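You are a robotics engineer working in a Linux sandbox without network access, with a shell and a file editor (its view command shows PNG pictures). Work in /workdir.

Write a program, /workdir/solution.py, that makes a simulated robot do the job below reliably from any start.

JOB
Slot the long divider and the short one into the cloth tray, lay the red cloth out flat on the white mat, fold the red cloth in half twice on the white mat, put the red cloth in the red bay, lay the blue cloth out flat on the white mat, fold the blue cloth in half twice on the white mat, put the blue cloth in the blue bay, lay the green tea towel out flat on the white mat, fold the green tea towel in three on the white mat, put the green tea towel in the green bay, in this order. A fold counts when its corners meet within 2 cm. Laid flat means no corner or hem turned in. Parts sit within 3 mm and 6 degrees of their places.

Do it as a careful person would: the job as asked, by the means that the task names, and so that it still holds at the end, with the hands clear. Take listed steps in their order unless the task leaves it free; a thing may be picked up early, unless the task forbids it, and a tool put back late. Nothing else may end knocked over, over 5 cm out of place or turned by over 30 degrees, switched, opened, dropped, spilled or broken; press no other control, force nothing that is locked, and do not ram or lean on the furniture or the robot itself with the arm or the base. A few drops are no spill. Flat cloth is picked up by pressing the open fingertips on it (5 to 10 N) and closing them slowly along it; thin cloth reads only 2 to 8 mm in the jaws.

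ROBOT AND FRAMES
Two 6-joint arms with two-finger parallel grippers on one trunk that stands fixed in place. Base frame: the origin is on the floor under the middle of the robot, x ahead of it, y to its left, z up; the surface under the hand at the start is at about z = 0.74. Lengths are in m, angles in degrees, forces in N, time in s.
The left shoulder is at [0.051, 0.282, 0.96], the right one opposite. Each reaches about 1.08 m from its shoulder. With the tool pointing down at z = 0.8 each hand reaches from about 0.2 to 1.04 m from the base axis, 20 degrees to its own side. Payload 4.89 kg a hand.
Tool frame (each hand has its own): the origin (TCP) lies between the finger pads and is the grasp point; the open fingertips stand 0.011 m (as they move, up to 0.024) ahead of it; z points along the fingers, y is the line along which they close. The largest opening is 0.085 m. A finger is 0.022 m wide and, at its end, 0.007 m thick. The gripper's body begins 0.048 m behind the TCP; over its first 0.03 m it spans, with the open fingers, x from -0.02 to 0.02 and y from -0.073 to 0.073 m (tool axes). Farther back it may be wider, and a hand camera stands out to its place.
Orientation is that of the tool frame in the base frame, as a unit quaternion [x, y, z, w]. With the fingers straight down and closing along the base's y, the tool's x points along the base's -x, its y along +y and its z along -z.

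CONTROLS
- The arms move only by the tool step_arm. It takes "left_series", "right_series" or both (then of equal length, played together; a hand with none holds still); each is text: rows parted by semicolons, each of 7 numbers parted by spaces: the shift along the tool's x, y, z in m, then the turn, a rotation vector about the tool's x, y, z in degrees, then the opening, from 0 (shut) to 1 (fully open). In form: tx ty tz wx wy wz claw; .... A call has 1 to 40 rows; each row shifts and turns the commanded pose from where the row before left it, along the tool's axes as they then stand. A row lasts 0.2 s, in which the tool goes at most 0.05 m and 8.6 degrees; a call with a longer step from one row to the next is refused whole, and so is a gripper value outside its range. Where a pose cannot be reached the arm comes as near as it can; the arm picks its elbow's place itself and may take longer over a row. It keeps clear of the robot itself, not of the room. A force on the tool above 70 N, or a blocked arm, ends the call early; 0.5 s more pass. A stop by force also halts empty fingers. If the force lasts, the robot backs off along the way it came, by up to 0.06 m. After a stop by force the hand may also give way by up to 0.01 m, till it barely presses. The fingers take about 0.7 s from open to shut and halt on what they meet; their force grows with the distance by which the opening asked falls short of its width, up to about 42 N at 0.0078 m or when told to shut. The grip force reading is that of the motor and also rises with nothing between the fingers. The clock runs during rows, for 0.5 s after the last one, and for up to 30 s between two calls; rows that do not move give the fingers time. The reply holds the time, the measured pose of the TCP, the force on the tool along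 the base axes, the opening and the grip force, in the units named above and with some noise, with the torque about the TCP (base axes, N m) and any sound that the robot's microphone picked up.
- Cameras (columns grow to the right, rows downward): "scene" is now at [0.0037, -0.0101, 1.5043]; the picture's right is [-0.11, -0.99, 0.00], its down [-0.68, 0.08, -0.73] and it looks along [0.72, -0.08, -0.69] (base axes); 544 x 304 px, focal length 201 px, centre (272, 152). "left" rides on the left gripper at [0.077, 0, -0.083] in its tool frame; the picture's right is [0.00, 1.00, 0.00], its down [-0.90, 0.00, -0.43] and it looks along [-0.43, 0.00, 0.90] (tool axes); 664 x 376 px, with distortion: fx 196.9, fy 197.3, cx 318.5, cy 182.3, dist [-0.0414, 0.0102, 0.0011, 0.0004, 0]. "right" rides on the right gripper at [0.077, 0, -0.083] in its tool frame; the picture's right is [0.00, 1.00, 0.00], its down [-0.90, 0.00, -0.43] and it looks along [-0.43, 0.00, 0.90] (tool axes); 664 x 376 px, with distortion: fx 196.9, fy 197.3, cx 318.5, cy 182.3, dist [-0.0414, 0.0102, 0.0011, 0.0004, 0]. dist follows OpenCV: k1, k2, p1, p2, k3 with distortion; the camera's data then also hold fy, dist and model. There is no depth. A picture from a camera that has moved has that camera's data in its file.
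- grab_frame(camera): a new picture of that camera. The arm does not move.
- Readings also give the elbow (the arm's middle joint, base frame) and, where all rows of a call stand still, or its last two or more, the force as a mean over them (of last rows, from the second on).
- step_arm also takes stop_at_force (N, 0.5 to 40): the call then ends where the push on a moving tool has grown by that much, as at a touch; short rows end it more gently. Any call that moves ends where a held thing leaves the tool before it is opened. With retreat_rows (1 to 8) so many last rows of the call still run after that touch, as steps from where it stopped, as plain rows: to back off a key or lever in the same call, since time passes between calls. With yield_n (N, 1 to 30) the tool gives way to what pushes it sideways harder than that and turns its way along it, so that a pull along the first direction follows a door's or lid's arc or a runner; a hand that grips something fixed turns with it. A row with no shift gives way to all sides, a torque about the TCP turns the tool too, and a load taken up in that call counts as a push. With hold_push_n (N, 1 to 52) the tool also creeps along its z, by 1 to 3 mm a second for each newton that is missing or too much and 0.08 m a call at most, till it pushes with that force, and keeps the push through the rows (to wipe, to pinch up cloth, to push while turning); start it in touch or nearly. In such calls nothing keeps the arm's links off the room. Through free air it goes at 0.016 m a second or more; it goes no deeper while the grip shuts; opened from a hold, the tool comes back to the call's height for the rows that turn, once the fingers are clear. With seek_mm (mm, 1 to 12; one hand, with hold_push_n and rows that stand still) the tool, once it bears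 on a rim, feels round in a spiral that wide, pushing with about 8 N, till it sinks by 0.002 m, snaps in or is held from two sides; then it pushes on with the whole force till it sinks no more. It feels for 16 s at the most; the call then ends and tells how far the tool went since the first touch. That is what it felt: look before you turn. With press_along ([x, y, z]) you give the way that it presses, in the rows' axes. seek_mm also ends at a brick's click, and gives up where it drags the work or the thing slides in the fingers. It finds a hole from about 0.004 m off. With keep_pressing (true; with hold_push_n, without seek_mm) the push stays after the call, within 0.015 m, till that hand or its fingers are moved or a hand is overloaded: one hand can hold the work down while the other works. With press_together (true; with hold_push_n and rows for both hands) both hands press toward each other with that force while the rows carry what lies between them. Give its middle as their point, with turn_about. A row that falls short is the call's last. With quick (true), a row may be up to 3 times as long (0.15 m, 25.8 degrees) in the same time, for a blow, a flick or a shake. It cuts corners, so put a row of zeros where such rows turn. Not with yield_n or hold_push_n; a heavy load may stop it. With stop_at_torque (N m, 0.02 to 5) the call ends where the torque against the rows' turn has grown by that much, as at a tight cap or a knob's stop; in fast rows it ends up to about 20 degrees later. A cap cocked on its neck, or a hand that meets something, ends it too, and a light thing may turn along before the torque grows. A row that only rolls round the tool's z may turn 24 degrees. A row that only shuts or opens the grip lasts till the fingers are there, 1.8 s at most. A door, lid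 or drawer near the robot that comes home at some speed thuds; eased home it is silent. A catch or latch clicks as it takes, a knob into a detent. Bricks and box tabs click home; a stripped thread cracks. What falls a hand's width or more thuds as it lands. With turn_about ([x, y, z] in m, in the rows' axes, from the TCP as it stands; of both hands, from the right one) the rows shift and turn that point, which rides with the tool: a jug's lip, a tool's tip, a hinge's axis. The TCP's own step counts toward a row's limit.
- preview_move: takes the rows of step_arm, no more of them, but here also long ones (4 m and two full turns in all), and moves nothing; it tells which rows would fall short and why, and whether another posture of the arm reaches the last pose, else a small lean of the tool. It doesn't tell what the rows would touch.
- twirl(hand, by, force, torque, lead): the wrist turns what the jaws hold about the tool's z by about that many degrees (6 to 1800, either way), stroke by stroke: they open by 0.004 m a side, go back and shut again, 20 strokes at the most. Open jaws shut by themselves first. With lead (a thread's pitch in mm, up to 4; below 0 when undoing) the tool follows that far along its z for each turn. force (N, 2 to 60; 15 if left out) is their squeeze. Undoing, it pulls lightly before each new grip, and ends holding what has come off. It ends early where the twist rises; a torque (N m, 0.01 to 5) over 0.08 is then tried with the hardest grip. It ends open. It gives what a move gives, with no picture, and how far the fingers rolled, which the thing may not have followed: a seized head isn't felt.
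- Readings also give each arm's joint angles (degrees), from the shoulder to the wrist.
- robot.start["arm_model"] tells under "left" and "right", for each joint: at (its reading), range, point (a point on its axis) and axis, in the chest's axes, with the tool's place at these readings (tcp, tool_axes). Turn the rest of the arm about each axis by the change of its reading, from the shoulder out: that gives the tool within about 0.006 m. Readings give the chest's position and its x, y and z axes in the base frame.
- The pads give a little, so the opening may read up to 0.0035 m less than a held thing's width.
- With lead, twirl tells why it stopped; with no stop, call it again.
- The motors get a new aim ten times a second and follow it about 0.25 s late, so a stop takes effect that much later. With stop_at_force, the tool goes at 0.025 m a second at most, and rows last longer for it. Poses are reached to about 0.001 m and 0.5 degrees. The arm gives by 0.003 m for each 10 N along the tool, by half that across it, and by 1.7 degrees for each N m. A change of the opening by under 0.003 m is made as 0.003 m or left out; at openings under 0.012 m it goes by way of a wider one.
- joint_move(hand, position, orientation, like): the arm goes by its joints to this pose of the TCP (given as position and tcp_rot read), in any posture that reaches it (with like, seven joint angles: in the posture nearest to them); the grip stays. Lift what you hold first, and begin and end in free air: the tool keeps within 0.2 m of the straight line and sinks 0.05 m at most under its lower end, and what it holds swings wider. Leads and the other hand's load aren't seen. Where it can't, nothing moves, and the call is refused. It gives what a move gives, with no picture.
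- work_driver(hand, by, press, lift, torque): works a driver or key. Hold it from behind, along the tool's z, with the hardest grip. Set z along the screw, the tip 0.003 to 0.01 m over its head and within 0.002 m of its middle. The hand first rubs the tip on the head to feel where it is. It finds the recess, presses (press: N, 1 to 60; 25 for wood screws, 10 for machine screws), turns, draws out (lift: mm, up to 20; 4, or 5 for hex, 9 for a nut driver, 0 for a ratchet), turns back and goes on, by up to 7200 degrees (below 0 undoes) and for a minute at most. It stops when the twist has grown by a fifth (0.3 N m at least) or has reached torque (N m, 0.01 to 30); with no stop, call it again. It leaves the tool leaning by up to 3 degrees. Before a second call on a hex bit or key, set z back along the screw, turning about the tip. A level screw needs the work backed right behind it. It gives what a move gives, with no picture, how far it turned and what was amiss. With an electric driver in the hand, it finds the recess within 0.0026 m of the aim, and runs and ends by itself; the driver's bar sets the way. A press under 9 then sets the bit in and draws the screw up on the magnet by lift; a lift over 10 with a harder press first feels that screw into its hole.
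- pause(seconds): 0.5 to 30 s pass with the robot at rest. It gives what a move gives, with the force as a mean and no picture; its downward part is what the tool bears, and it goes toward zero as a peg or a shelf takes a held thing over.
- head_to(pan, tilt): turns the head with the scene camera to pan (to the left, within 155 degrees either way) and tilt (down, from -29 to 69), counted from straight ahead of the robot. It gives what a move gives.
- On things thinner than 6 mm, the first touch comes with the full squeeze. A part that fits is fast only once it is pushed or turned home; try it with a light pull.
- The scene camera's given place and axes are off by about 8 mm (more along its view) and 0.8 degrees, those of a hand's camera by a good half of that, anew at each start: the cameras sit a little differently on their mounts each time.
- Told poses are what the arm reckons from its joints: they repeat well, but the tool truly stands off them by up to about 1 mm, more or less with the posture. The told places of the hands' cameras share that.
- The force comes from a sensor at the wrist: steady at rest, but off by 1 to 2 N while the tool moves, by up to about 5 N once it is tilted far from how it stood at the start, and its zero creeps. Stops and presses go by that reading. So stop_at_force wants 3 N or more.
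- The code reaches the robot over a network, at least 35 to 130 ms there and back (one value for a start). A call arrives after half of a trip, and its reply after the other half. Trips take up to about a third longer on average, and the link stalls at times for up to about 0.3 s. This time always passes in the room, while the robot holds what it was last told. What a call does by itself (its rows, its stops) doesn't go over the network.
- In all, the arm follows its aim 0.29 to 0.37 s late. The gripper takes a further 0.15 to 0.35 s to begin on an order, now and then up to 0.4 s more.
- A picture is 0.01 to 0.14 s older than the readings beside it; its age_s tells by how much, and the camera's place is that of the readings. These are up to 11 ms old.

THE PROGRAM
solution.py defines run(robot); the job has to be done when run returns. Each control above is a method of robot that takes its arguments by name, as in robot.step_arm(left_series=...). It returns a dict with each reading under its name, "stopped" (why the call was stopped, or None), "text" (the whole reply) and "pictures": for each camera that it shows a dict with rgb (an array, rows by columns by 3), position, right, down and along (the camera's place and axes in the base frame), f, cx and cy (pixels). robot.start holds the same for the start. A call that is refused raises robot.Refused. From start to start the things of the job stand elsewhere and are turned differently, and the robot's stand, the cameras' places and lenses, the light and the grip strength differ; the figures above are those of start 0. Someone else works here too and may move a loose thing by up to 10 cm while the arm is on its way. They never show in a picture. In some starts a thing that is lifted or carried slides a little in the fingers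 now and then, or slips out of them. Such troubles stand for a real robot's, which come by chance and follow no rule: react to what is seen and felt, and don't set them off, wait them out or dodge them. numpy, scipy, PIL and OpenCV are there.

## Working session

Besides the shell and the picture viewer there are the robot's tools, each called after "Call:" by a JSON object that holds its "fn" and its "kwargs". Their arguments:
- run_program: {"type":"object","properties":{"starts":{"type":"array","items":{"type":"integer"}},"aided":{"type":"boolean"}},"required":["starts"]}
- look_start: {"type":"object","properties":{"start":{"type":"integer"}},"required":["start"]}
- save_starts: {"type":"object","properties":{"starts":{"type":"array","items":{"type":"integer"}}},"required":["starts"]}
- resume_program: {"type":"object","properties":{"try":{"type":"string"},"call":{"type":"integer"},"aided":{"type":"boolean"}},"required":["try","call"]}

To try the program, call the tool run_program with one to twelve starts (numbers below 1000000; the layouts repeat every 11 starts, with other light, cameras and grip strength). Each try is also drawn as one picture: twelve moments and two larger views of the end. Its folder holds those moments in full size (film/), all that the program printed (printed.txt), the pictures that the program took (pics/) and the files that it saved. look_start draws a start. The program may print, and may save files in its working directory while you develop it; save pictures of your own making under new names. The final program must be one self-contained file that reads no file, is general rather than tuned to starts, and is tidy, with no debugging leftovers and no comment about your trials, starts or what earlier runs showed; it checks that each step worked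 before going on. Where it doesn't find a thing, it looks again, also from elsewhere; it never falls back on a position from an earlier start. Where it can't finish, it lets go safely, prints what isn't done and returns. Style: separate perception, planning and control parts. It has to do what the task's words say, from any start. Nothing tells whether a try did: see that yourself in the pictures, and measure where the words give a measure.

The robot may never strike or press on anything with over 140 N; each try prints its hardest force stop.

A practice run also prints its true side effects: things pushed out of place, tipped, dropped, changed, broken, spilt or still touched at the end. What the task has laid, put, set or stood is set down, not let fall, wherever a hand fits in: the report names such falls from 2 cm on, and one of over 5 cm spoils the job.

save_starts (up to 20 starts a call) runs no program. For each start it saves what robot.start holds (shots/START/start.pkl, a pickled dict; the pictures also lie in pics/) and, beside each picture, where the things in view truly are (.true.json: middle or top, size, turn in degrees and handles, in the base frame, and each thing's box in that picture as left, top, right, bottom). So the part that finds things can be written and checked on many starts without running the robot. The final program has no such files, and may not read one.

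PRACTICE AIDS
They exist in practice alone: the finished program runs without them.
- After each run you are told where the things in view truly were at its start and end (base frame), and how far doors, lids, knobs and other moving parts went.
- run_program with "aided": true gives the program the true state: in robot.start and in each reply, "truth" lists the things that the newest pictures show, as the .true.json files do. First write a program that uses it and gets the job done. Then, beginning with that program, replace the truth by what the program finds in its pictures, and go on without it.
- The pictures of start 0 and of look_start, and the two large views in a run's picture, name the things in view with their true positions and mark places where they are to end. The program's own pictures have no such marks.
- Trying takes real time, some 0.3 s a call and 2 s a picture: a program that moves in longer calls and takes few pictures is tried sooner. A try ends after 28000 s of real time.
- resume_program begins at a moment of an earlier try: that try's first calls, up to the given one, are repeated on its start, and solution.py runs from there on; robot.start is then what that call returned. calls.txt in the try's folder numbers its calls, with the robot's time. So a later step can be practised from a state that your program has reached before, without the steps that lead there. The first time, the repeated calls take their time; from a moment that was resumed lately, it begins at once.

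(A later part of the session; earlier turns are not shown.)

```bash
cd /workdir; cat dev/p4_ctl.py dev/p4b_mover.py dev/p5_cloth.py dev/xf.py dev/devlib.py dev/dbg.py
```

```text
# ======================================================================================
# Control
# ======================================================================================

ROW_SHIFT, ROW_TURN, ROW_TIME, MAX_ROWS = 0.048, 8.4, 0.2, 40
ARM_STIFFNESS = 3300.0      # N for each m that the tool is pressed down


class Hands:
    """The two arms: turns poses into rows, plays them and keeps the newest readings."""

    def __init__(self, robot):
        self.robot = robot
        self.state = dict(robot.start)
        self.claw = {s: min(1.0, self.opening(s) / MAX_OPENING) for s in SIDES}
        self.mount = {s: None for s in SIDES}

    def pose(self, side):
        return Pose(np.array(self.state[side + "_position"], float),
                    Rotation.from_quat(self.state[side + "_tcp_rot"]).as_matrix())

    def poses(self):
        return {side: self.pose(side) for side in SIDES}

    def opening(self, side):
        return float(self.state[side + "_opening"])

    def force(self, side):
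        return np.array(self.state[side + "_force"], float)

    def torque(self, side):
        return np.array(self.state[side + "_ft_torque"], float)

    def call(self, control, **arguments):
        try:
            reply = getattr(self.robot, control)(**arguments)
        except self.robot.Refused as refusal:
            raise Setback(f"the robot refused a move: {refusal}") from None
        self.state.update(reply)
        return reply

    def look(self, camera):
        return Picture(self.call("grab_frame", camera=camera)["pictures"][camera], self.mount.get(camera))

    def wait(self, seconds):
        self.call("pause", seconds=seconds)

    def play(self, tracks, **options):
        """Plays, for each hand, a list of (pose, claw) with one entry a row; returns why it stopped, or None."""
        rows = {}
        for side, track in tracks.items():
            here, rows[side] = self.pose(side), []
            for pose, claw in track:
                step = here.inverse() @ pose
                spin = Rotation.from_matrix(step.R).as_rotvec(degrees=True)
                rows[side].append(" ".join(f"{v:.5f}" for v in (*step.p, *spin, np.clip(claw, 0, 1))))
                here = pose
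        count = len(next(iter(rows.values())))
        for first in range(0, count, MAX_ROWS):
            series = {side + "_series": "; ".join(r[first:first + MAX_ROWS]) for side, r in rows.items()}
            reply = self.call("step_arm", **series, **options)
            for side, track in tracks.items():
                self.claw[side] = track[min(first + MAX_ROWS, count) - 1][1]
            if reply["stopped"]:
                return reply["stopped"]
        return None

    def move(self, *legs, **options):
        """Moves through legs; each is a dict of a pose and a claw ("left", "left_claw", ...), "speed" or "rows"."""
        sides = [s for s in SIDES if any(s in leg or s + "_claw" in leg for leg in legs)]
        here = {s: (self.pose(s), self.claw[s]) for s in sides}
        tracks = {s: [] for s in sides}
        stride = 2.9 if options.get("quick") else 1.0
        for leg in legs:
            goal = {s: (leg.get(s, here[s][0]), leg.get(s + "_claw", here[s][1])) for s in sides}
            shift = min(ROW_SHIFT * stride, leg.get("speed", 1.0) * ROW_TIME)
            count = max(leg.get("rows", 1), *(int(np.ceil(max(
                length(goal[s][0].p - here[s][0].p) / shift,
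                here[s][0].angle_to(goal[s][0]) / (ROW_TURN * stride)))) for s in sides))
            for s in sides:
                (a, claw_a), (b, claw_b) = here[s], goal[s]
                tracks[s] += [(a.towards(b, k / count), claw_a + (claw_b - claw_a) * k / count)
                              for k in range(1, count + 1)]
            here = goal
        return self.play(tracks, **options)

    def nudge(self, steps, **options):
        """Plays, for each hand, rows of (shift in the base frame, claw), counted from the commanded pose."""
        tracks = {}
        for side, rows in steps.items():
            shifts = np.cumsum([shift for shift, _ in rows], axis=0)
            tracks[side] = [(self.pose(side).shifted(shift), claw) for shift, (_, claw) in zip(shifts, rows)]
        return self.play(tracks, **options)


class Mover:
    """Planned motion of the hands through free air."""

    def __init__(self, hands, reach):
        self.hands, self.reach = hands, reach

    def legs(self, goal, start=None, **extra):
        points = self.reach.route(start or self.hands.poses(), goal)
        if points is None:
            raise Setback("there is no free way for the hands")
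        return [dict(point, **extra) for point in points]

    def go(self, goal, settle=False, **extra):
        stopped = self.hands.move(*self.legs(goal, **extra), *[dict(rows=2)] * settle)
        if stopped:
            raise Setback(f"a move was cut short: {stopped}")

    def rest_pose(self, side):
        y = 0.36 if side == "left" else max(-0.36, self.reach.wall_y + 0.22)
        return Pose(np.array([0.48, y, 1.02]), tool_down(0))

    def rest(self, *sides):
        self.go({side: self.rest_pose(side) for side in sides})

    def look_at(self, side, target, bearings, **how):
        """A list with a picture of the target from this hand, or an empty one if it has no place to look from."""
        pose = self.reach.viewpoint(side, target, bearings, self.hands.pose(other_side(side)), **how)
        if pose is None:
            return []
        self.go({side: pose}, settle=True, **{side + "_claw": 1.0})
        return [self.hands.look(side)]

    def touch(self, spots, claw, slack=0.0):
        """Brings the fingertips down on their spots, whose height may be off by slack; returns how hard each hand then presses."""
        hands, still = self.hands, np.zeros(3)
        above = {s: self.reach.lean(s, pose.backed(0.05).raised(0.04), 0.004) or pose.backed(0.05) for s, pose in spots.items()}
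        if len(spots) == 1:
            self.rest(other_side(*spots))
        hands.move(*self.legs(above, **{s + "_claw": claw for s in spots}), {s: p.backed(0.05) for s, p in spots.items()},
                   dict({s: p.raised(0.012 + slack) for s, p in spots.items()}, speed=0.12), dict(rows=4))
        zero = {s: hands.force(s)[2] for s in spots}
        sink = {s: spots[s].p - hands.pose(s).p + (slack + 0.0001) * UP for s in spots}
        for _ in range(5 + int(2000 * slack)):
            hands.nudge({s: [(0.7 * sink[s], claw), (0.3 * sink[s], claw)] + [(still, claw)] * 3 for s in spots})
            push = {s: hands.force(s)[2] - zero[s] for s in spots}
            sink = {s: -0.001 * UP * (push[s] < 1.0) for s in spots}
            if min(push.values()) >= 1.0:
                break
        return push


def mat_views(hands, mover, bench):
    """Pictures of the mat from several sides and heights, for each hand."""
    reach, views = mover.reach, {side: [] for side in SIDES}
    mover.rest("left")
    for side in SIDES[::-1]:
        base = reach.arms[side].base[:2]
        out = unit(bench.mat - base)
        radius = min(length(bench.mat - base) - 0.02, 0.82)
        for yaw, height, tilt, back, aside in ((-115, 0.30, 0, 0, 0), (-45, 0.13, 0, 0, -0.12), (-20, 0.15, 0, 0, 0.12),
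                                               (20, 0.26, 28, 0.1, 0), (115, 0.2, 0, 0, 0)):
            place = at_height(base + (radius - back) * out + [0, aside], bench.mat_z + height)
            pose = reach.lean(side, Pose(place, tilted(reach.outward(side, place) + yaw, tilt * out)))
            if pose:
                mover.go({side: pose}, settle=True, **{side + "_claw": 1.0})
                views[side].append(hands.look(side))
        mover.rest(side)
    return views


def survey(hands, mover):
    """Finds the mat from high above, then calibrates the hands' cameras on it; returns the Bench."""
    for aside in (None, 0.0, -0.12, 0.12):
        if aside is not None:
            mover.go({side: Pose(np.array([0.55, aside + y, 1.1]), tool_down(0)) for side, y in zip(SIDES, (0.15, -0.2))})
        bench = find_mat([hands.look(side) for side in SIDES])
        if bench is None:
            continue
        mover.reach.wall_y = bench.mat[1] - WALL_FROM_MAT
        mounts, bench, misfit = calibrate(mat_views(hands, mover, bench), bench)
        if misfit < 0.001:
            hands.mount = mounts
            mover.reach.wall_y = bench.mat[1] - WALL_FROM_MAT
            return bench
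    raise Setback("the white mat was not found")


class ClothHandler:
    """Looks at cloths, pinches them up and lays them out."""

    def __init__(self, hands, mover, bench):
        self.hands, self.mover, self.bench = hands, mover, bench
        self.reach = mover.reach
        self.planner = ClothPlanner(self.reach, bench)
        self.chance = np.random.default_rng(0)
        self.pictures = []

    def view(self, cloth, at, height=0.29):
        """The cloth's outline as both hands see it from over this place."""
        goal = {}
        for side, aside in zip(SIDES, (0.135, -0.135)):
            for pull in (0.0, 0.06, 0.12, 0.2):
                place = at + [0, aside] + pull * unit(self.reach.arms[side].base[:2] - at)
                goal[side] = self.reach.lean(side, Pose(at_height(place, self.bench.mat_z + height), tool_down(0)))
                if goal[side] and length(yaw_and_tilt(goal[side].R)[1]) < 25:
                    break
        self.mover.go({s: pose or self.mover.rest_pose(s) for s, pose in goal.items()}, settle=True,
                      left_claw=1, right_claw=1)
        self.pictures = [self.hands.look(side) for side in SIDES]
        return find_outline(self.pictures, cloth.colour, at, self.bench.mat_z + 0.003,
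                            lambda points: self.bench.local(points)[..., 1] < -0.215)

    def pinch(self, spots, press, claw, slide=np.zeros(3)):
        """Presses the fingertips on the cloth and closes them along it while the hand slides; True if each hand holds cloth.

        The press is eased before the last squeeze, which could otherwise drive the cloth into the mat.
        """
        push, rows = self.mover.touch(spots, claw), {}
        claws = np.linspace(claw, 0.1, max(3, int(claw / 0.08)))
        for s, pose in spots.items():
            sway = 0.0013 * unit(pose.R[:, 0] * [1, 1, 0])
            rises = np.diff(finger_reach(claws)) * abs(pose.R[2, 2])
            closing = [(rise * UP + slide / len(rises), c) for rise, c in zip(rises, claws[1:])] + [(0 * UP, 0.1)] * 2
            rows[s] = [((push[s] - press) / ARM_STIFFNESS * UP, claw), (0 * UP, claw)]
            rows[s] += [(shift + sway * (-1) ** k, c) for k, (shift, c) in enumerate(closing)]
            rows[s] += [((press - 0.5) / ARM_STIFFNESS * UP - sway * (len(closing) % 2), 0.0), (0 * UP, 0.0)]
        self.hands.nudge(rows)
        return self.holding(spots)

    def holding(self, sides):
        return all(self.hands.opening(side) > 0.0006 for side in sides)

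    def let_go(self, sides):
        away = {s: self.hands.pose(s).backed(0.06) for s in sides}
        self.hands.move({s + "_claw": 0.6 for s in sides}, dict(rows=1), away)

    def follow(self, path, speed):
        """Takes the hands along a path; goes on with one hand if the other loses its hold. False if both have."""
        hands = self.hands
        for _ in range(3):
            stopped = hands.move(*[dict(poses, speed=speed) for poses in path])
            if not any(self.holding([side]) for side in path[0]):
                return False
            if not stopped:
                break
            side = next(iter(path[0]))
            path = path[nearest_leg([poses[side].p for poses in path], hands.pose(side).p):]
        return True

    def lift_and_lay(self, move, cloth, press=6.0):
        hands, rig, hold = self.hands, Rig(self.reach, move.spots), move.hold
        slide = at_height(-hold.outward * hold.slide, 0.0)
        if not self.pinch(move.spots, press, hold.claw, slide) or not self.follow(rig.path(move.rise), 0.18):
            return self.let_go(move.spots)
        self.note("lifted")
        if hold.kind == "ends" and rig.span < cloth.diagonal - 0.05 and self.holding(move.spots):
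            rig.span = cloth.diagonal - 0.05
            taut = hands.move(dict(rig.poses(*move.rise[-1]), speed=0.02), stop_at_force=3)
            rig.span = length(hands.pose("left").p - hands.pose("right").p) - (0.004 if taut else 0.0)
        self.follow(rig.path(move.fall), 0.15)
        self.note("laid")
        self.release(move)

    def release(self, move):
        self.let_go(move.spots)

    def note(self, tag):
        pass

    def choose(self, outline, cloth, tried):
        """The most promising Move for a cloth that lies like this."""
        off_mat = not self.bench.on_mat(outline.centre)
        holds = hem_holds(outline, cloth) + single_holds(outline, cloth, 0.6 if off_mat else 0.2)
        holds += [] if off_mat else tip_holds(outline, cloth)
        others = [colour_map(self.pictures, c, outline.grid, self.bench.mat_z)[0] > 1
                  for c in ("red", "green", "blue") if c != cloth.colour]
        room = ndimage.distance_transform_edt(~np.any(others, axis=0)) * outline.grid.cell
        for hold in holds:
            px = np.clip(outline.grid.to_pixels(np.array(hold.places)).astype(int), 0, outline.grid.count - 1)
            hold.promise *= np.interp(room[px[:, 1], px[:, 0]].min(), [0.03, 0.06], [0.05, 1.0])
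            hold.promise *= 0.75 ** tried[-3:].count(hold.kind) * self.chance.uniform(0.9, 1.1)
        best, worth = None, 0.0
        for hold in sorted(holds, key=lambda h: -h.promise):
            if hold.promise <= worth:
                break
            move = self.planner.plan(hold, outline.centre, cloth)
            if move and hold.promise * np.exp(-0.2 * move.cost) > worth:
                best, worth = move, hold.promise * np.exp(-0.2 * move.cost)
        if best is None:
            raise Setback(f"no hold on the {cloth.name} is within reach")
        return best

def corners(C): return np.array(truth(C.colour)['own_corners'])
def tip_pose(tip,R,claw=0.0): return Pose(tip-finger_reach(claw)*R[:,2],R)
def spots_for(W,hold):
    ch=[c for sides in itertools.permutations(SIDES,len(hold.places)) for c in W.planner.pinch_choices(hold,sides)[:1]]
    if not ch: raise Setback('no pose')
    return min(ch,key=lambda c:c[0])[1]
def spread_log(C,tag):
    c=corners(C); show(C.colour,tag); log('      rel',((c-c.mean(0))*1000).round().astype(int).tolist(),'max',round(max(length((a-b)[:2]) for a in c for b in c)*1000))
def look(W,sides):
    for s in sides: W.hands.look(s)
def drape(W,C,spots,d,hang,end,roll,drag=0.05,low=0.008,pics=True):
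    """lift the held ridge, then lay it down drawing along d so that the middle of the hands ends at end"""
    H=W.hands; z=W.bench.mat_z; d=at_height(d,0)
    tips={s:at_height((p.p+finger_reach(0)*p.R[:,2])[:2],z) for s,p in spots.items()}; mid=np.mean(list(tips.values()),axis=0); end=at_height(end,z)
    def at(m,h,r): return {s:tip_pose(m+tips[s]-mid+h*UP,turn(np.cross(UP,d),r)@spots[s].R) for s in spots}
    H.move(dict(at(mid,hang+0.02,0),speed=0.15),dict(rows=1)); spread_log(C,'hang')
    if pics: look(W,spots)
    start=end-d*(hang+drag)
    H.move(dict(at(start,hang+0.02,0),speed=0.15),dict(at(start+d*0.015,hang-0.003,roll*0.3),speed=0.1),dict(at(start+d*(0.04+drag),hang-0.04,roll*0.6),speed=0.12),dict(at(end,low,roll),speed=0.12),dict(rows=1))
    spread_log(C,'laid')
    if pics: look(W,spots)
    H.move({s+'_claw':0.15 for s in spots},dict({s:H.pose(s).backed(0.035).raised(0.004) for s in spots},speed=0.1),{s:H.pose(s).backed(0.04).raised(0.07) for s in spots})
    spread_log(C,'released')
def iron(W,C,places,d,press=3,claw=0.0,layers=1):
    H=W.hands
    spots=spots_for(W,Hold('crease',places,unit(d),0.1,layers=layers,claw=claw)); push=W.mover.touch(spots,claw)
    n=max(1,int(length(d)/0.006))
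    H.nudge({s:[((push[s]-press)/ARM_STIFFNESS*UP,claw),(0*UP,claw)]+[(at_height(d/n,0),claw)]*n+[(0*UP,claw)] for s in spots})
    H.move({s:H.pose(s).raised(0.05) for s in spots}); show(C.colour,'ironed')
def flat_tool(W,side,place,d,claw=0.0,lean=0):
    """fingertips on a place, their long edge across the direction d"""
    best=None
    for flip,pitch,skew in itertools.product((90,-90),(0,10,-10,20,-20,30,-30),(0,20,-20,45,-45,90)):
        R=tool_down(bearing(d)+flip+skew,pitch); pose=Pose(at_height(place,W.bench.height_at(place)+touch_height(R,claw)),R)
        if W.reach.fits(side,pose) and W.reach.fits(side,pose.backed(0.05)):
            c=(pitch/15)**2+(skew/40)**2+(W.reach.arms[side].posture(pose).wrist_roll/300)**2
            yield c,pose
def pin_wipe(W,C,pin,a,b,press=2.0,claw=0.0):
    H=W.hands; opts=[]
    for sp,sw in itertools.permutations(SIDES):
        A=sorted(flat_tool(W,sp,pin,b-a),key=lambda o:o[0])[:20]; B=sorted(flat_tool(W,sw,a,b-a,claw),key=lambda o:o[0])[:20]
        opts+=[(0.3*c1+c2,{sp:p1,sw:p2},sp,sw) for c1,p1 in A for c2,p2 in B if W.reach.fits(sw,p2.shifted(at_height(b-a,0))) and W.reach.apart({sp:p1,sw:p2})>0.025]
    _,spots,sp,sw=min(opts,key=lambda o:o[0]); push=W.mover.touch(spots,claw); n=int(length(b-a)/0.008)
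    H.nudge({sp:[((push[sp]-8)/ARM_STIFFNESS*UP,claw)]+[(0*UP,claw)]*(n+2), sw:[((push[sw]-press)/ARM_STIFFNESS*UP,claw),(0*UP,claw)]+[(at_height((b-a)/n,0),claw)]*n+[(0*UP,claw)]})
    H.move({s:H.pose(s).raised(0.05) for s in spots}); show(C.colour,'wiped')

STARTS={0: [0.6675, 0.2465, 1.0654], 1: [0.6712, 0.2277, 0.9949], 2: [0.6816, 0.1825, 0.9824], 3: [0.6405, 0.3532, 1.0058], 4: [0.7074, 0.3465, 0.9877], 5: [0.6525, 0.363, 0.9832], 6: [0.6418, 0.0818, 1.0111], 7: [0.5961, 0.2202, 1.0212], 8: [0.5319, 0.2737, 0.9953], 9: [0.5954, 0.0459, 0.9921], 10: [0.6101, 0.248, 1.0794]}
def which(robot): return min(STARTS,key=lambda k:length(np.array(STARTS[k])-robot.start['left_position']))
CL={'red':Cloth('red cloth','red',0.245,0.245),'blue':Cloth('blue cloth','blue',0.245,0.245),'green':Cloth('green tea towel','green',0.345,0.245)}
CUR=[None]
def aided_setup(robot):
    H=Hands(robot); _H[0]=H; st=robot.start
    reach=Reach({h:ArmModel(st['arm_model'][h],np.array(st['chest position'])) for h in SIDES})
    mat=np.array(truth('white mat')['top']); reach.wall_y=mat[1]-0.56
    bench=Bench(mat[:2],0.0,np.array([0.29,0.38]),0.742,0.572)
    W=ClothHandler(H,Mover(H,reach),bench); W.note=lambda tag:show(CUR[0].colour,tag)
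    return W
def snap(W,o,move=None,text=''):
    cv2.imwrite(f'd{_N[0]:04d}.png',draw(W.pictures[1],o,truth(CUR[0].colour),[move.hold] if move else [],text))
def resumed(robot,src):
    import glob
    W=aided_setup(robot)
    for s in SIDES: W.hands.mount[s]=Pose(*pickle.load(open(sorted(glob.glob(f'/workdir/runs/{src}/g*_{s}.pkl'))[-1],'rb'))['mount'])
    return W

# ---- development only ----
import time, pickle, traceback
np.set_printoptions(precision=3,suppress=True,linewidth=200)
_LOG=[None]; _N=[0]; _T0=time.time(); _H=[None]
def log(*a):
    if _LOG[0] is None: _LOG[0]=open('log.txt','w')
    print(*a,file=_LOG[0],flush=True)
_call0=Hands.call
_ARMS={}
def _gap(H):
    if not _ARMS: _ARMS.update({h:ArmModel(H.robot.start['arm_model'][h],np.array(H.robot.start['chest position'])) for h in SIDES})
    a,b=(_ARMS[h].posture(H.pose(h)) for h in SIDES); d=np.linalg.norm(a.balls[:,None]-b.balls[None],axis=2)-a.radii[:,None]-b.radii[None]
    return f"GAP {d.min():.3f} {tuple(int(i) for i in np.unravel_index(d.argmin(),d.shape))}" if d.min()<0.04 else ''
_EV=[None]
def ev(kind,**k):
    if _EV[0] is None: _EV[0]=open('events.pkl','wb')
    pickle.dump(dict(k,ev=kind,n=_N[0],poses={h:(p.p,p.R) for h,p in _H[0].poses().items()},open={h:_H[0].opening(h) for h in SIDES},truth=_H[0].state.get('truth')),_EV[0]); _EV[0].flush()
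def _call(self,control,**k):
    _H[0]=self
    t=time.time(); c=self.state['clock']; r=_call0(self,control,**k); _N[0]+=1
    s=self.state
    extra=[l for l in r['text'].split('\n') if not l.startswith(('clock','left_','right_','chest','head','left joints','right joints','taken','hardest','stops so'))]
    log(f"[{_N[0]}] {control} {k.get('camera','')} {time.time()-t:.0f}s t={s['clock']}",
        *[f"{h[0]}:{np.array(s[h+'_position'])} o={s[h+'_opening']} F={s[h+'_force']}" for h in SIDES if h+'_series' in k],' | '.join(extra)[:230],_gap(self))
    if control=='grab_frame':
        d=dict(r['pictures'][k['camera']]); rgb=d.pop('rgb')
        cv2.imwrite(f"g{_N[0]:04d}_{k['camera']}.png",rgb[...,::-1])
        m=self.mount.get(k['camera'])
        pickle.dump(dict(cam=d,truth=r.get('truth'),mount=None if m is None else (m.p,m.R),state={a:b for a,b in s.items() if a.startswith(SIDES)}),open(f"g{_N[0]:04d}_{k['camera']}.pkl",'wb'))
    return r
Hands.call=_call
def truth(name):
    for t in _H[0].state.get('truth') or []:
        if t['name'].startswith(name) and 'bay' not in t['name'].replace(name,'') and 'gun' not in t['name']: return t
def show(name,tag=''):
    t=truth(name); ev(tag,colour=name)
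    if t is None: return
    c=np.array(t['own_corners']); log('    *',tag,name,'open',t['lies_open'],c.tolist(),'sides',np.linalg.norm(c-np.roll(c,-1,0),axis=1),'top',t['top_z'])
    return c
```

```bash
cd /workdir; cat dev/load.py dev/seq.py dev/draw.py dev/x9.py dev/x10.py dev/x12.py dev/res.sh dev/sum.sh; ls runs | tr '\n' ' '
```

```text
import sys, os, pickle, json, glob
PARTS=sorted(glob.glob('/workdir/dev/p[0-9]*.py'))
for f in PARTS: exec(compile(open(f).read(),f,'exec'))
np.set_printoptions(precision=3,suppress=True,linewidth=200)
def start(i): return pickle.load(open(f'/workdir/shots/{i}/start.pkl','rb'))
def shot(path,mount=True):
    path=path.rsplit('.',1)[0]
    d=pickle.load(open(path+'.pkl','rb')); d['cam']['rgb']=cv2.imread(path+'.png')[...,::-1].copy()
    p=Picture(d['cam'],Pose(*d['mount']) if mount and d.get('mount') is not None else None); p.truth={t['name']:t for t in d['truth'] or []}; p.state=d['state']; p.name=path
    return p
def tile(ims,cols):
    H=max(i.shape[0] for i in ims);W=max(i.shape[1] for i in ims)
    ims=[cv2.copyMakeBorder(i,0,H-i.shape[0]+2,0,W-i.shape[1]+2,0) for i in ims]
    while len(ims)%cols: ims.append(ims[0]*0)
    return np.vstack([np.hstack(ims[r:r+cols]) for r in range(0,len(ims),cols)])
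def truths(i):
    T={}
    for f in glob.glob(f'/workdir/shots/{i}/pics/*.true.json'):
        d=json.load(open(f)); d=d if isinstance(d,list) else d.get('things',d)
        for t in d: T[t['name']]=t
    return T
def reach_of(i):
    st=start(i); r=Reach({h:ArmModel(st['arm_model'][h],np.array(st['chest position'])) for h in SIDES}); r.wall_y=truths(i)['white mat']['top'][1]-0.56; return r
def events(path):
    out=[]
    with open(path+'/events.pkl','rb') as f:
        try:
            while True:
                e=pickle.load(f); e['T']={t['name']:t for t in e['truth'] or []}; out.append(e)
        except EOFError: pass
    return out
NAMES={'red':'red cloth','blue':'blue cloth','green':'green tea towel'}
def own(e,c=None): return np.array(e['T'][NAMES[c or e['colour']]]['own_corners'])
def opn(e,c=None): return e['T'][NAMES[c or e['colour']]]['lies_open']
def topz(e,c=None): return e['T'][NAMES[c or e['colour']]]['top_z']
def runs(r): return sorted(glob.glob(f'/workdir/runs/{r}_start*'),key=lambda p:int(p.split('start')[1]))
# seq.py RUN SIZE COLS start:first:last ...   (drawn rounds)
import sys
exec(open('/workdir/dev/load.py').read())
run,size,cols=sys.argv[1],int(sys.argv[2]),int(sys.argv[3]); ims=[]
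for a in sys.argv[4:]:
    s,i,j=map(int,a.split(':'))
    row=[cv2.resize(cv2.imread(f),(size,size),interpolation=cv2.INTER_AREA) for f in sorted(glob.glob(f'/workdir/runs/{run}_start{s}/d*.png'))[i:j]]
    ims+=row+[row[0]*0]*(-len(row)%cols)
cv2.imwrite('/workdir/v/a.png',tile(ims,cols))
def draw(pic,o,t=None,holds=(),text='',half=0.22,z=0.742):
    g=Grid(o.centre,half,0.001); im=pic.sample(pic.rgb,g.points(z)); im=(255*(np.clip(im,0,255)/255)**0.75).astype(np.uint8)[...,::-1].copy()
    P=lambda q:tuple(int(v) for v in g.to_pixels(q))
    cv2.polylines(im,[g.to_pixels(o.points).astype(np.int32)],True,(0,255,255),1)
    for c in o.corners():
        cv2.line(im,P(c.at),P(c.at-0.012*c.inward),(255,0,255),1); cv2.putText(im,f'{c.likeness*100:.0f}',P(c.at-0.02*c.inward+[0.005,-0.01]),0,0.5,(120,0,120),1)
    if t:
        for q in t['own_corners']: cv2.circle(im,P(q),3,(0,255,0),-1)
        text=f"{text} op {t['lies_open']} A{o.area*1e4:.0f}"
    for k,h in enumerate(holds):
        col=(255,200,0) if k==0 else (200,200,200)
        for q in h.places: cv2.circle(im,P(q),9 if k==0 else 4,col,2 if k==0 else 1)
        if len(h.places)==2: cv2.line(im,P(h.places[0]),P(h.places[1]),col,1)
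        if k==0: text+=f' {h.kind} {h.promise:.2f}'
    cv2.putText(im,text,(3,im.shape[0]-6),0,0.6,(0,0,0),3); cv2.putText(im,text,(3,im.shape[0]-6),0,0.6,(255,255,255),1)
    return im
import os
RNG=np.random.default_rng(int.from_bytes(os.urandom(4),'little'))
def pick(*a): return a[int(RNG.integers(len(a)))]
def real_setup(robot):
    H=Hands(robot); _H[0]=H; st=robot.start
    reach=Reach({h:ArmModel(st['arm_model'][h],np.array(st['chest position'])) for h in SIDES}); M=Mover(H,reach)
    b=survey(H,M); log('  survey',b,truth('white mat'))
    W=ClothHandler(H,M,b); W.note=lambda tag:show(CUR[0].colour,tag)
    return W
PINCH={'A':(0.015,0.28,0),'B':(0.015,0.45,0.015),'C':(0.012,0.40,0),'E':(0.008,0.45,0),'D':(0.017,0.34,0)}
VAR={}
def variant():
    global HEM_INSET
    VAR.update(pinch=pick(*PINCH),press=pick(2.5,5.0),release=pick('plain','high','roll')); HEM_INSET=PINCH[VAR['pinch']][0]
def release(self,move,d=None):
    H=self.hands; v=VAR['release'] if move.hold.kind in('hem','part','fold') else 'plain'
    if d is None: d=at_height(turn(UP,move.fall[-1][2])[:2,:2]@move.hold.outward,0)
    S=list(move.spots); P={s:H.pose(s) for s in S}
    if v=='roll':
        Q={s:Pose(P[s].p+0.014*d+0.002*UP,turn(np.cross(UP,d),32)@P[s].R) for s in S}
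        if all(self.reach.fits(s,Q[s]) for s in S) and self.reach.apart({**H.poses(),**Q})>0.015:
            return H.move(Q,dict(rows=1),{s+'_claw':0.3 for s in S},dict({s:Q[s].backed(0.03).raised(0.01) for s in S},speed=0.1),dict({s:P[s].raised(0.07) for s in S}))
        VAR['release']=v='plain'
    if v=='plain': return self.let_go(S)
    if v=='high': H.move(dict({s:P[s].raised(0.012).shifted(-0.004*d) for s in S},speed=0.1),dict(rows=1),{s+'_claw':0.9 for s in S},dict(rows=1),{s:P[s].backed(0.06) for s in S})
ClothHandler.release=release
_hh=hem_holds; _th=tip_holds
def _filter(hs,C):
    c=np.array(truth(C.colour)['own_corners'])[:,:2]
    for h in hs:
        h.claw,h.slide=PINCH[VAR['pinch']][1:]
        for p in h.places[:2 if h.kind=='hem' else 1]:
            if not np.linalg.norm(c-p,axis=1).min()<0.04: h.promise*=0.35
    return hs
def hem_holds(o,C): return _filter(_hh(o,C),C)
def tip_holds(o,C): return _filter(_th(o,C),C)
def corners(C): return np.array(truth(C.colour)['own_corners'])
def spots_for(W,hold):
    ch=[c for sides in itertools.permutations(SIDES) for c in W.planner.pinch_choices(hold,sides)[:1]]
    if not ch: raise Setback('no pose')
    return min(ch,key=lambda c:c[0])[1]
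def wipe(W,C,places,d,press,layers,tag):
    H=W.hands; claw=0.3
    spots=spots_for(W,Hold('crease',places,unit(d),0.1,layers=layers,claw=claw)); push=W.touch(spots,claw); W.note('prewipe')
    n=int(length(d)/0.005)
    H.nudge({s:[((push[s]-press)/ARM_STIFFNESS*UP,claw),(0*UP,claw)]+[(at_height(d/n,0),claw)]*n+[(0*UP,claw)] for s in spots})
    H.move({s:H.pose(s).raised(0.05) for s in spots}); ev('wipe',d=d,press=press,layers=layers,tag=tag,push=push); log('   wipe',tag,d,press,push); W.note('wiped')
def near_far(c):
    o=np.argsort(c[:,0]); a,b=o[:2],o[2:]
    return a[np.argsort(c[a,1])],b[np.argsort(c[b,1])]
def fold_tests(W,C,o,work):
    H=W.hands; c=corners(C)[:,:2]; near,far=near_far(c)
    sgn=pick(1,-1) if C.colour=='red' else 0
    if sgn and RNG.random()<0.6:
        k=np.argsort(sgn*c[:,1])[2:]; wipe(W,C,tuple(c[i]+0.04*unit(c.mean(0)-c[i]) for i in k),np.array([0,sgn*0.02]),pick(1.5,4.0),1,'drag')
        o=W.view(C,work); snap(W,o,None,'dragged'); c=corners(C)[:,:2]
    variant(); src,dst=pick((near,far),(far,near))
    u=unit(c[dst].mean(0)-c[src].mean(0)); v=unit(c[src[1]]-c[src[0]]); L=length(c[dst].mean(0)-c[src].mean(0))
    hold=Hold('fold',(c[src[0]]+HEM_INSET*u+0.015*v,c[src[1]]+HEM_INSET*u-0.015*v),-u,L,claw=PINCH[VAR['pinch']][1],slide=PINCH[VAR['pinch']][2])
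    spots=spots_for(W,hold); move=Move(hold,spots,[],[],0); snap(W,o,move,'fold '+VAR['pinch']+VAR['release'])
    if not W.pinch(spots,VAR['press'],hold.claw,at_height(u*hold.slide,0)): W.note('missed'); return W.let_go(spots)
    rig=Rig(W.reach,{s:H.pose(s) for s in spots}); z=W.bench.mat_z; a=c[src].mean(0); h=L/2-0.03
    steps=[(rig.middle+0.01*u,z+0.025,0),(a+u*L*0.3,z+0.72*h,0),(a+u*L/2,z+h,0),(a+u*L*0.68,z+0.72*h,0),(a+u*(L-0.04),z+0.022,0),(a+u*(L-0.03),z+0.008,0)]
    W.follow(rig.path(steps),0.1); W.note('foldlaid'); W.release(move,at_height(u,0)); ev('fold',var=dict(VAR),src=src,dst=dst,u=u); log('   fold',VAR)
    o=W.view(C,work); W.note('folded'); snap(W,o,None,'folded')
    for _ in range(2):
        c=corners(C)[:,:2]; p=pick(1.5,4.0); sg=pick(1,-1)
        wipe(W,C,(c[dst[0]]-0.055*u+0.035*v,c[dst[1]]-0.055*u-0.035*v),u*sg*0.02,p,2,f'top{sg}')
    o=W.view(C,work); snap(W,o,None,'wiped')
    for _ in range(3):
        c=corners(C)[:,:2]; ins,claw=pick((0.015,0.28),(0.03,0.28),(0.045,0.4)); p=pick(1.0,2.5)
        hold=Hold('hem',(c[src[0]]-ins*u+0.018*v,c[src[1]]-ins*u-0.018*v),u,C.short-ins,layers=2,claw=claw)
        m=W.planner.plan(hold,o.centre,C)
        if m is None: return
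        W.note('pretop'); ok=W.pinch(m.spots,p,claw); op=[H.opening(s) for s in m.spots]; P={s:H.pose(s) for s in m.spots}
        if ok: H.move(dict({s:P[s].raised(0.06).shifted(at_height(-0.02*u,0)) for s in P},speed=0.12))
        ev('top',ins=ins,claw=claw,press=p,src=src,dst=dst,op=op); log('   top',ins,claw,p,op); W.note('toplift'); z=corners(C)[:,2]
        if ok and z[dst].max()<0.752:
            rig=Rig(W.reach,m.spots); W.follow(rig.path(m.rise[1:]),0.18); W.follow(rig.path(m.fall),0.15); return W.let_go(P)
        if ok: H.move(dict({s:P[s].raised(0.006) for s in P},speed=0.12))
        W.let_go(P)
def run(robot):
    k=which(robot); log('layout',k); C=CUR[0]=CL['green' if k in (0,3,7,10) else 'red']
    try:
        W=real_setup(robot); H=W.hands
        work=W.bench.mat+[0,np.clip(-0.02-W.bench.mat[1],-0.06,0.06)*(C.colour=='red')]; at=W.bench.mat+([-0.02,0.26] if C.colour=='red' else [-0.04,0.44]); tried=[]; hems=0
        while time.time()-_T0<1900 and _N[0]<(150 if os.getcwd()=='/tmp/fk' else 9999):
          try:
            o=W.view(C,at); W.note('view'); at=work
            if o is None: log('   none'); at=np.array(truth(C.colour)['centre'][:2]); continue
            op=truth(C.colour)['lies_open']; hems+=op>0.85
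            if C.colour=='red' and op>0.93 and hems>=3 or os.getcwd()=='/tmp/fk' and len(tried)==2: hems=0; tried.append('fold'); fold_tests(W,C,o,work); continue
            variant(); m=W.choose(o,C,tried); tried.append(m.hold.kind); snap(W,o,m,f"{k} {VAR['pinch']}{VAR['release'][0]}")
            log('   plan',m.hold.kind,round(m.hold.promise,2),'cost',round(m.cost,2),'spin',round(m.fall[0][2]),'draw',round(wrap(bearing(m.hold.outward)+m.fall[0][2])),list(m.spots),VAR)
            ev('plan',hold=dict(vars(m.hold)),spots={s:(p.p,p.R) for s,p in m.spots.items()},var=dict(VAR),spin=m.fall[0][2])
            W.lift_and_lay(m,C,VAR['press']); ev('done',var=dict(VAR))
          except (Setback,TypeError): log(traceback.format_exc()); W.let_go(SIDES)
    except Exception: log(traceback.format_exc())
    log('real',time.time()-_T0)
def run(robot):
  try:
    W=aided_setup(robot); H=W.hands; C=CUR[0]=CL['red']; c=corners(C)[:,:2]; show('red','start'); work=c.mean(0)
    o=np.argsort(c[:,0]); near=o[:2][np.argsort(c[o[:2],1])]; far=o[2:][np.argsort(c[o[2:],1])]
    v=unit(c[near[1]]-c[near[0]]); u=unit(c[far].mean(0)-c[near].mean(0))
    iron(W,C,(c[near[0]]+0.012*u+0.012*v,c[near[1]]+0.012*u-0.012*v),-0.002*u)
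    snap(W,W.view(C,work),None,'ironed'); c=corners(C)[:,:2]
    m=(c[near]+c[far])/2; w=unit(m[1]-m[0])
    spots=spots_for(W,Hold('crease',(m[0]+0.018*w,m[1]-0.018*w),left_of(w),0.12,claw=0.4))
    W.pinch(spots,6,0.4); look(W,spots)
    drape(W,C,spots,-u,0.105,m.mean(0)-0.05*u,50)
    o=W.view(C,work); snap(W,o,None,'f1'); c=corners(C)[:,:2]
    q=o.quad(); mids=(q+np.roll(q,-1,0))/2; a,b=mids[np.argmin(mids[:,0])],mids[np.argmax(mids[:,0])]; w=unit(b-a); cm=c.mean(0); a=a+left_of(w)*((cm-a)@left_of(w)); b=b+left_of(w)*((cm-b)@left_of(w))
    p=(a+b)/2+0.015*w
    spots=spots_for(W,Hold('crease',(p,),left_of(w),0.12,layers=2,claw=0.45))
    W.pinch(spots,7,0.45); look(W,spots); s=list(spots)[0]; d=left_of(w)*(1 if s=='left' else -1)
    drape(W,C,spots,d,0.105,p+0.05*d,50)
    o=W.view(C,work); snap(W,o,None,'f2')
  except Exception: log(traceback.format_exc())
  log('real',time.time()-_T0)
def run(robot):
  try:
    W=resumed(robot,'013_start2'); H=W.hands; C=CUR[0]=CL['red']; c=corners(C)[:,:2]; show('red','start'); work=W.bench.mat+[0,0.06]
    o=W.view(C,work); snap(W,o,None,'start')
    h=min((h for h in hem_holds(o,C) if h.kind=='hem'),key=lambda h:h.outward[0]); h.claw,h.slide=0.45,-0.015; h.outward=-h.outward
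    m=W.planner.plan(h,o.centre,C); log('spin',m.fall[0][2]); W.lift_and_lay(m,C,5)
    o=W.view(C,work); snap(W,o,None,'flip'); 
    for press in (-3,-3,-1.5,-1.5):
      q=o.quad(); c=corners(C)[:,:2]; miss=[np.linalg.norm(c-p,axis=1).min() for p in q]; k=int(np.argmax(miss)); log(miss); u=unit(q[k]-q.mean(0))
      pin_wipe(W,C,q.mean(0)-0.09*u,q[k]-0.11*u,q[k]+0.01*u,press)
      o=W.view(C,work); snap(W,o,None,'wiped')
  except Exception: log(traceback.format_exc())
  log('real',time.time()-_T0)
#!/bin/bash
# shows the newest run's log and tiles its drawn pictures
cd /workdir; r=$(ls -d runs/* | sort | tail -1); echo $r; grep -v "^\[" $r/log.txt | cut -c1-${1:-230}; grep "^\[" $r/log.txt | grep -i "stopped\|out of\|short" | cut -c1-260 | head
python3 - $r <<'P'
exec(open('/workdir/dev/load.py').read())
ims=[cv2.imread(f) for f in sorted(glob.glob(sys.argv[1]+'/d*.png'))]
cv2.imwrite('/tmp/a.png',tile(ims,min(4,len(ims))))
P
#!/bin/bash
for d in $(ls -d runs/$1_start* | sort -V); do echo -n "$(basename $d | cut -d t -f3): "; grep -v '^\[' $d/log.txt | awk '/ plan /{printf "%s(%s)",$2,$3; l=0; p=1} /\* lifted/{l=1} /   fold /{printf "FOLD"} /\* (view|fold1|fold2|folded|stowed)/{printf "%s %s ",(p&&!l)?"X":"",$5; p=0} /^real/{printf "| %ds",$2} /^[A-Za-z.]*(Error|Setback)/{printf "%s ",$0}'; echo; done
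002_start5 003_start2 003_start4 003_start6 004_start0 004_start3 004_start4 004_start8 005_start4 006_start4 007_start0 007_start1 007_start2 007_start3 007_start5 007_start6 007_start8 007_start9 008_start0 009_start0 010_start3 011_start0 011_start1 011_start10 011_start2 011_start3 011_start4 011_start5 011_start6 011_start7 011_start8 011_start9 012_start0 012_start1 012_start10 012_start2 012_start3 012_start4 012_start5 012_start6 012_start7 012_start8 012_start9 013_start0 013_start10 013_start15 013_start16 013_start19 013_start2 013_start3 013_start4 013_start5 013_start7 013_start8 013_start9 014_start8 015_start0 015_start1 015_start10 015_start15 015_start2 015_start3 015_start4 015_start5 015_start6 015_start7 015_start8 015_start9 016_start0 016_start1 016_start10 016_start18 016_start21 016_start29 016_start3 016_start4 016_start6 016_start7 016_start8 016_start9 017_start2 018_start2 019_start2 
```

```bash
cd /workdir; python3 - <<'E'
import pickle,glob
f=sorted(glob.glob('runs/013_start8/g*_right.pkl'))[-1]
d=pickle.load(open(f,'rb'))
for t in d['truth']: print(t)
E
cut -c1-200 runs/019_start2/log.txt | tail -40
```

```text
{'name': 'long divider', 'centre': [1.109, 0.263, 0.765], 'size': [0.314, 0.013, 0.05], 'yaw': -86.0, 'tilt': 0, 'foot_top_z': [0.74, 0.79]}
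{'name': 'short divider', 'centre': [0.933, 0.28, 0.771], 'size': [0.158, 0.003, 0.05], 'yaw': -90.0, 'tilt': 0, 'foot_top_z': [0.746, 0.796]}
{'name': 'red cloth', 'centre': [0.741, 0.013, 0.745], 'corners': [[0.859, 0.131, 0.743], [0.629, 0.128, 0.747], [0.631, -0.108, 0.743], [0.848, -0.106, 0.743]], 'top_z': 0.755, 'own_corners': [[0.629, 0.128, 0.747], [0.631, -0.108, 0.743], [0.848, -0.106, 0.743], [0.859, 0.131, 0.743]], 'lies_open': 0.93}
{'name': 'white mat', 'top': [0.74, -0.03, 0.742], 'size': [0.38, 0.29], 'yaw': -90.0}
{'name': 'red bay', 'top': [0.692, -0.32, 0.744], 'size': [0.156, 0.159], 'yaw': -90.0}
{'name': 'blue cloth', 'centre': [0.834, 0.261, 0.757], 'corners': [[0.882, 0.334, 0.743], [0.793, 0.285, 0.741], [0.799, 0.185, 0.75], [0.906, 0.271, 0.748]], 'top_z': 0.79, 'own_corners': [[0.847, 0.238, 0.741], [0.799, 0.185, 0.75], [0.885, 0.293, 0.765], [0.883, 0.297, 0.741]], 'lies_open': 0.18}
{'name': 'blue bay', 'top': [0.692, -0.48, 0.744], 'size': [0.156, 0.159], 'yaw': -90.0}
{'name': 'green tea towel', 'centre': [0.651, 0.398, 0.754], 'corners': [[0.577, 0.474, 0.749], [0.55, 0.363, 0.754], [0.679, 0.295, 0.751], [0.741, 0.456, 0.743]], 'top_z': 0.786, 'own_corners': [[0.726, 0.495, 0.741], [0.696, 0.396, 0.741], [0.686, 0.339, 0.741], [0.591, 0.402, 0.741]], 'lies_open': 0.31}
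{'name': 'green bay', 'top': [0.851, -0.4, 0.744], 'size': [0.316, 0.151], 'yaw': -90.0}
{'name': 'cloth tray', 'centre': [0.77, -0.4, 0.757], 'size': [0.322, 0.32, 0.035], 'yaw': -90.0, 'tilt': 0, 'foot_top_z': [0.74, 0.775]}
{'name': 'divider stand', 'centre': [0.955, 0.28, 0.751], 'size': [0.15, 0.07, 0.022], 'yaw': -90.0, 'tilt': 0, 'foot_top_z': [0.74, 0.762]}
[11] step_arm  3s t=206.0 l:[0.741 0.015 1.032] o=0.0847 F=[0.5, 0.2, 0.1] r:[ 0.74  -0.256  1.032] o=0.0852 F=[0.0, -0.7, -0.2]  
[12] grab_frame left 1s t=206.0  
[13] grab_frame right 1s t=206.0  
[np.float64(0.006929527769731036), np.float64(0.015939071550608773), np.float64(0.018747522169706158), np.float64(0.006262558492369711)]
[14] step_arm  3s t=210.0 l:[ 0.767 -0.076  0.778] o=0.0 F=[0.7, -0.7, 0.4] r:[ 0.684 -0.175  0.778] o=0.0 F=[0.1, -0.2, 0.2]  GAP 0.029 (18, 17)
[15] step_arm  3s t=211.7 l:[ 0.768 -0.078  0.766] o=0.0 F=[0.8, 0.4, 1.5] r:[ 0.685 -0.174  0.767] o=0.0 F=[-0.1, -1.3, 2.2]  GAP 0.029 (18, 17)
[16] step_arm  10s t=215.8 l:[0.848 0.014 0.768] o=0.0 F=[0.1, -0.4, 0.1] r:[ 0.685 -0.174  0.767] o=0.0 F=[-1.1, -1.0, 6.4]  
[17] step_arm  2s t=216.8 l:[0.848 0.014 0.817] o=0.0 F=[0.3, -0.4, 0.1] r:[ 0.684 -0.175  0.815] o=0.0 F=[-0.2, -0.7, 0.0]  
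    * wiped red open 0.84 [[0.652, 0.021, 0.749], [0.836, 0.019, 0.746], [0.828, -0.223, 0.763], [0.644, -0.224, 0.753]] sides [0.184 0.243 0.184 0.245] top 0.772
[18] step_arm  3s t=219.1 l:[0.739 0.015 1.032] o=0.0852 F=[0.6, -0.3, -0.5] r:[ 0.74  -0.256  1.032] o=0.0847 F=[0.2, -0.8, 0.2]  
[19] grab_frame left 1s t=219.1  
[20] grab_frame right 1s t=219.1  
[np.float64(0.0030716635406187096), np.float64(0.01835673355132688), np.float64(0.017230956556277505), np.float64(0.0028203215477681817)]
[21] step_arm  3s t=223.0 l:[ 0.689 -0.037  0.779] o=0.0 F=[0.2, 0.1, 0.7] r:[ 0.788 -0.143  0.778] o=0.0 F=[0.0, -0.5, 0.2]  GAP 0.025 (18, 17)
[22] step_arm  3s t=224.7 l:[ 0.691 -0.037  0.768] o=0.0 F=[0.6, -0.1, 2.2] r:[ 0.789 -0.143  0.767] o=0.0 F=[-0.6, 0.1, 2.3]  GAP 0.026 (18, 17)
[23] step_arm  9s t=228.8 l:[ 0.691 -0.037  0.768] o=0.0 F=[0.3, -0.4, 5.0] r:[ 0.87  -0.232  0.768] o=0.0 F=[-0.4, -0.4, 1.2]  
[24] step_arm  3s t=229.8 l:[ 0.69  -0.037  0.815] o=0.0 F=[0.5, -0.2, -0.2] r:[ 0.87  -0.233  0.818] o=0.0 F=[0.2, -0.3, -0.3]  
    * wiped red open 0.94 [[0.654, 0.02, 0.748], [0.888, 0.008, 0.754], [0.884, -0.235, 0.756], [0.654, -0.226, 0.75]] sides [0.234 0.243 0.23  0.246] top 0.756
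[25] step_arm  2s t=232.1 l:[0.739 0.015 1.033] o=0.0852 F=[0.3, -0.6, -0.1] r:[ 0.74  -0.254  1.032] o=0.0852 F=[-0.1, -0.2, -0.2]  
[26] grab_frame left 1s t=232.1  
[27] grab_frame right 1s t=232.1  
[np.float64(0.011341947793977568), np.float64(0.007811701483528548), np.float64(0.002479678793794541), np.float64(0.005236169966344574)]
[28] step_arm  3s t=236.7 l:[ 0.838 -0.045  0.78 ] o=0.0 F=[0.1, -0.4, 0.3] r:[ 0.735 -0.14   0.778] o=0.0 F=[0.3, -0.7, 0.5]  GAP 0.028 (18, 17)
[29] step_arm  3s t=238.4 l:[ 0.837 -0.044  0.768] o=0.0 F=[-0.3, -0.4, 3.4] r:[ 0.734 -0.14   0.767] o=0.0 F=[-0.3, -0.6, 2.8]  GAP 0.029 (18, 17)
[30] step_arm  9s t=242.5 l:[ 0.837 -0.044  0.768] o=0.0 F=[-0.4, -0.2, 4.8] r:[ 0.646 -0.222  0.768] o=0.0 F=[0.5, 0.5, 0.5]  
[31] step_arm  2s t=243.7 l:[ 0.837 -0.044  0.816] o=0.0 F=[0.4, 0.5, -0.1] r:[ 0.645 -0.222  0.817] o=0.0 F=[0.0, -0.6, 0.4]  
    * wiped red open 0.93 [[0.643, -0.001, 0.748], [0.876, -0.004, 0.754], [0.861, -0.247, 0.755], [0.63, -0.242, 0.748]] sides [0.233 0.243 0.231 0.241] top 0.755
[32] step_arm  2s t=246.6 l:[0.74  0.016 1.031] o=0.0852 F=[1.2, 0.0, 0.2] r:[ 0.74  -0.256  1.033] o=0.0847 F=[0.1, -0.8, -0.2]  
[33] grab_frame left 1s t=246.6  
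[34] grab_frame right 1s t=246.6  
[np.float64(0.007200904808350269), np.float64(0.008837034177424385), np.float64(0.005337418131705798), np.float64(0.0014680214381799373)]
[35] step_arm  2s t=250.5 l:[ 0.695 -0.055  0.78 ] o=0.0 F=[0.5, -0.1, 0.0] r:[ 0.794 -0.163  0.778] o=0.0 F=[-0.4, -0.8, 0.3]  GAP 0.027 (18, 17)
[36] step_arm  3s t=252.2 l:[ 0.696 -0.053  0.768] o=0.0 F=[0.7, -0.6, 1.6] r:[ 0.794 -0.162  0.767] o=0.0 F=[-0.5, -0.7, 2.9]  GAP 0.027 (18, 17)
[37] step_arm  9s t=256.2 l:[ 0.696 -0.054  0.768] o=0.0 F=[0.7, -0.8, 4.0] r:[ 0.876 -0.25   0.767] o=0.0 F=[-1.2, 0.4, 2.4]  
[38] step_arm  2s t=257.3 l:[ 0.696 -0.054  0.816] o=0.0 F=[0.5, -0.3, 0.0] r:[ 0.876 -0.251  0.817] o=0.0 F=[0.4, -0.7, -0.3]  
    * wiped red open 0.92 [[0.657, -0.011, 0.75], [0.884, -0.031, 0.754], [0.885, -0.273, 0.753], [0.653, -0.253, 0.748]] sides [0.228 0.242 0.233 0.242] top 0.756
[39] step_arm  1s t=259.6 l:[0.739 0.015 1.032] o=0.0852 F=[0.4, -1.0, 0.1] r:[ 0.739 -0.256  1.032] o=0.0852 F=[0.0, 0.1, 0.2]  
[40] grab_frame left 1s t=259.6  
[41] grab_frame right 1s t=259.6  
real 131.34279203414917
```

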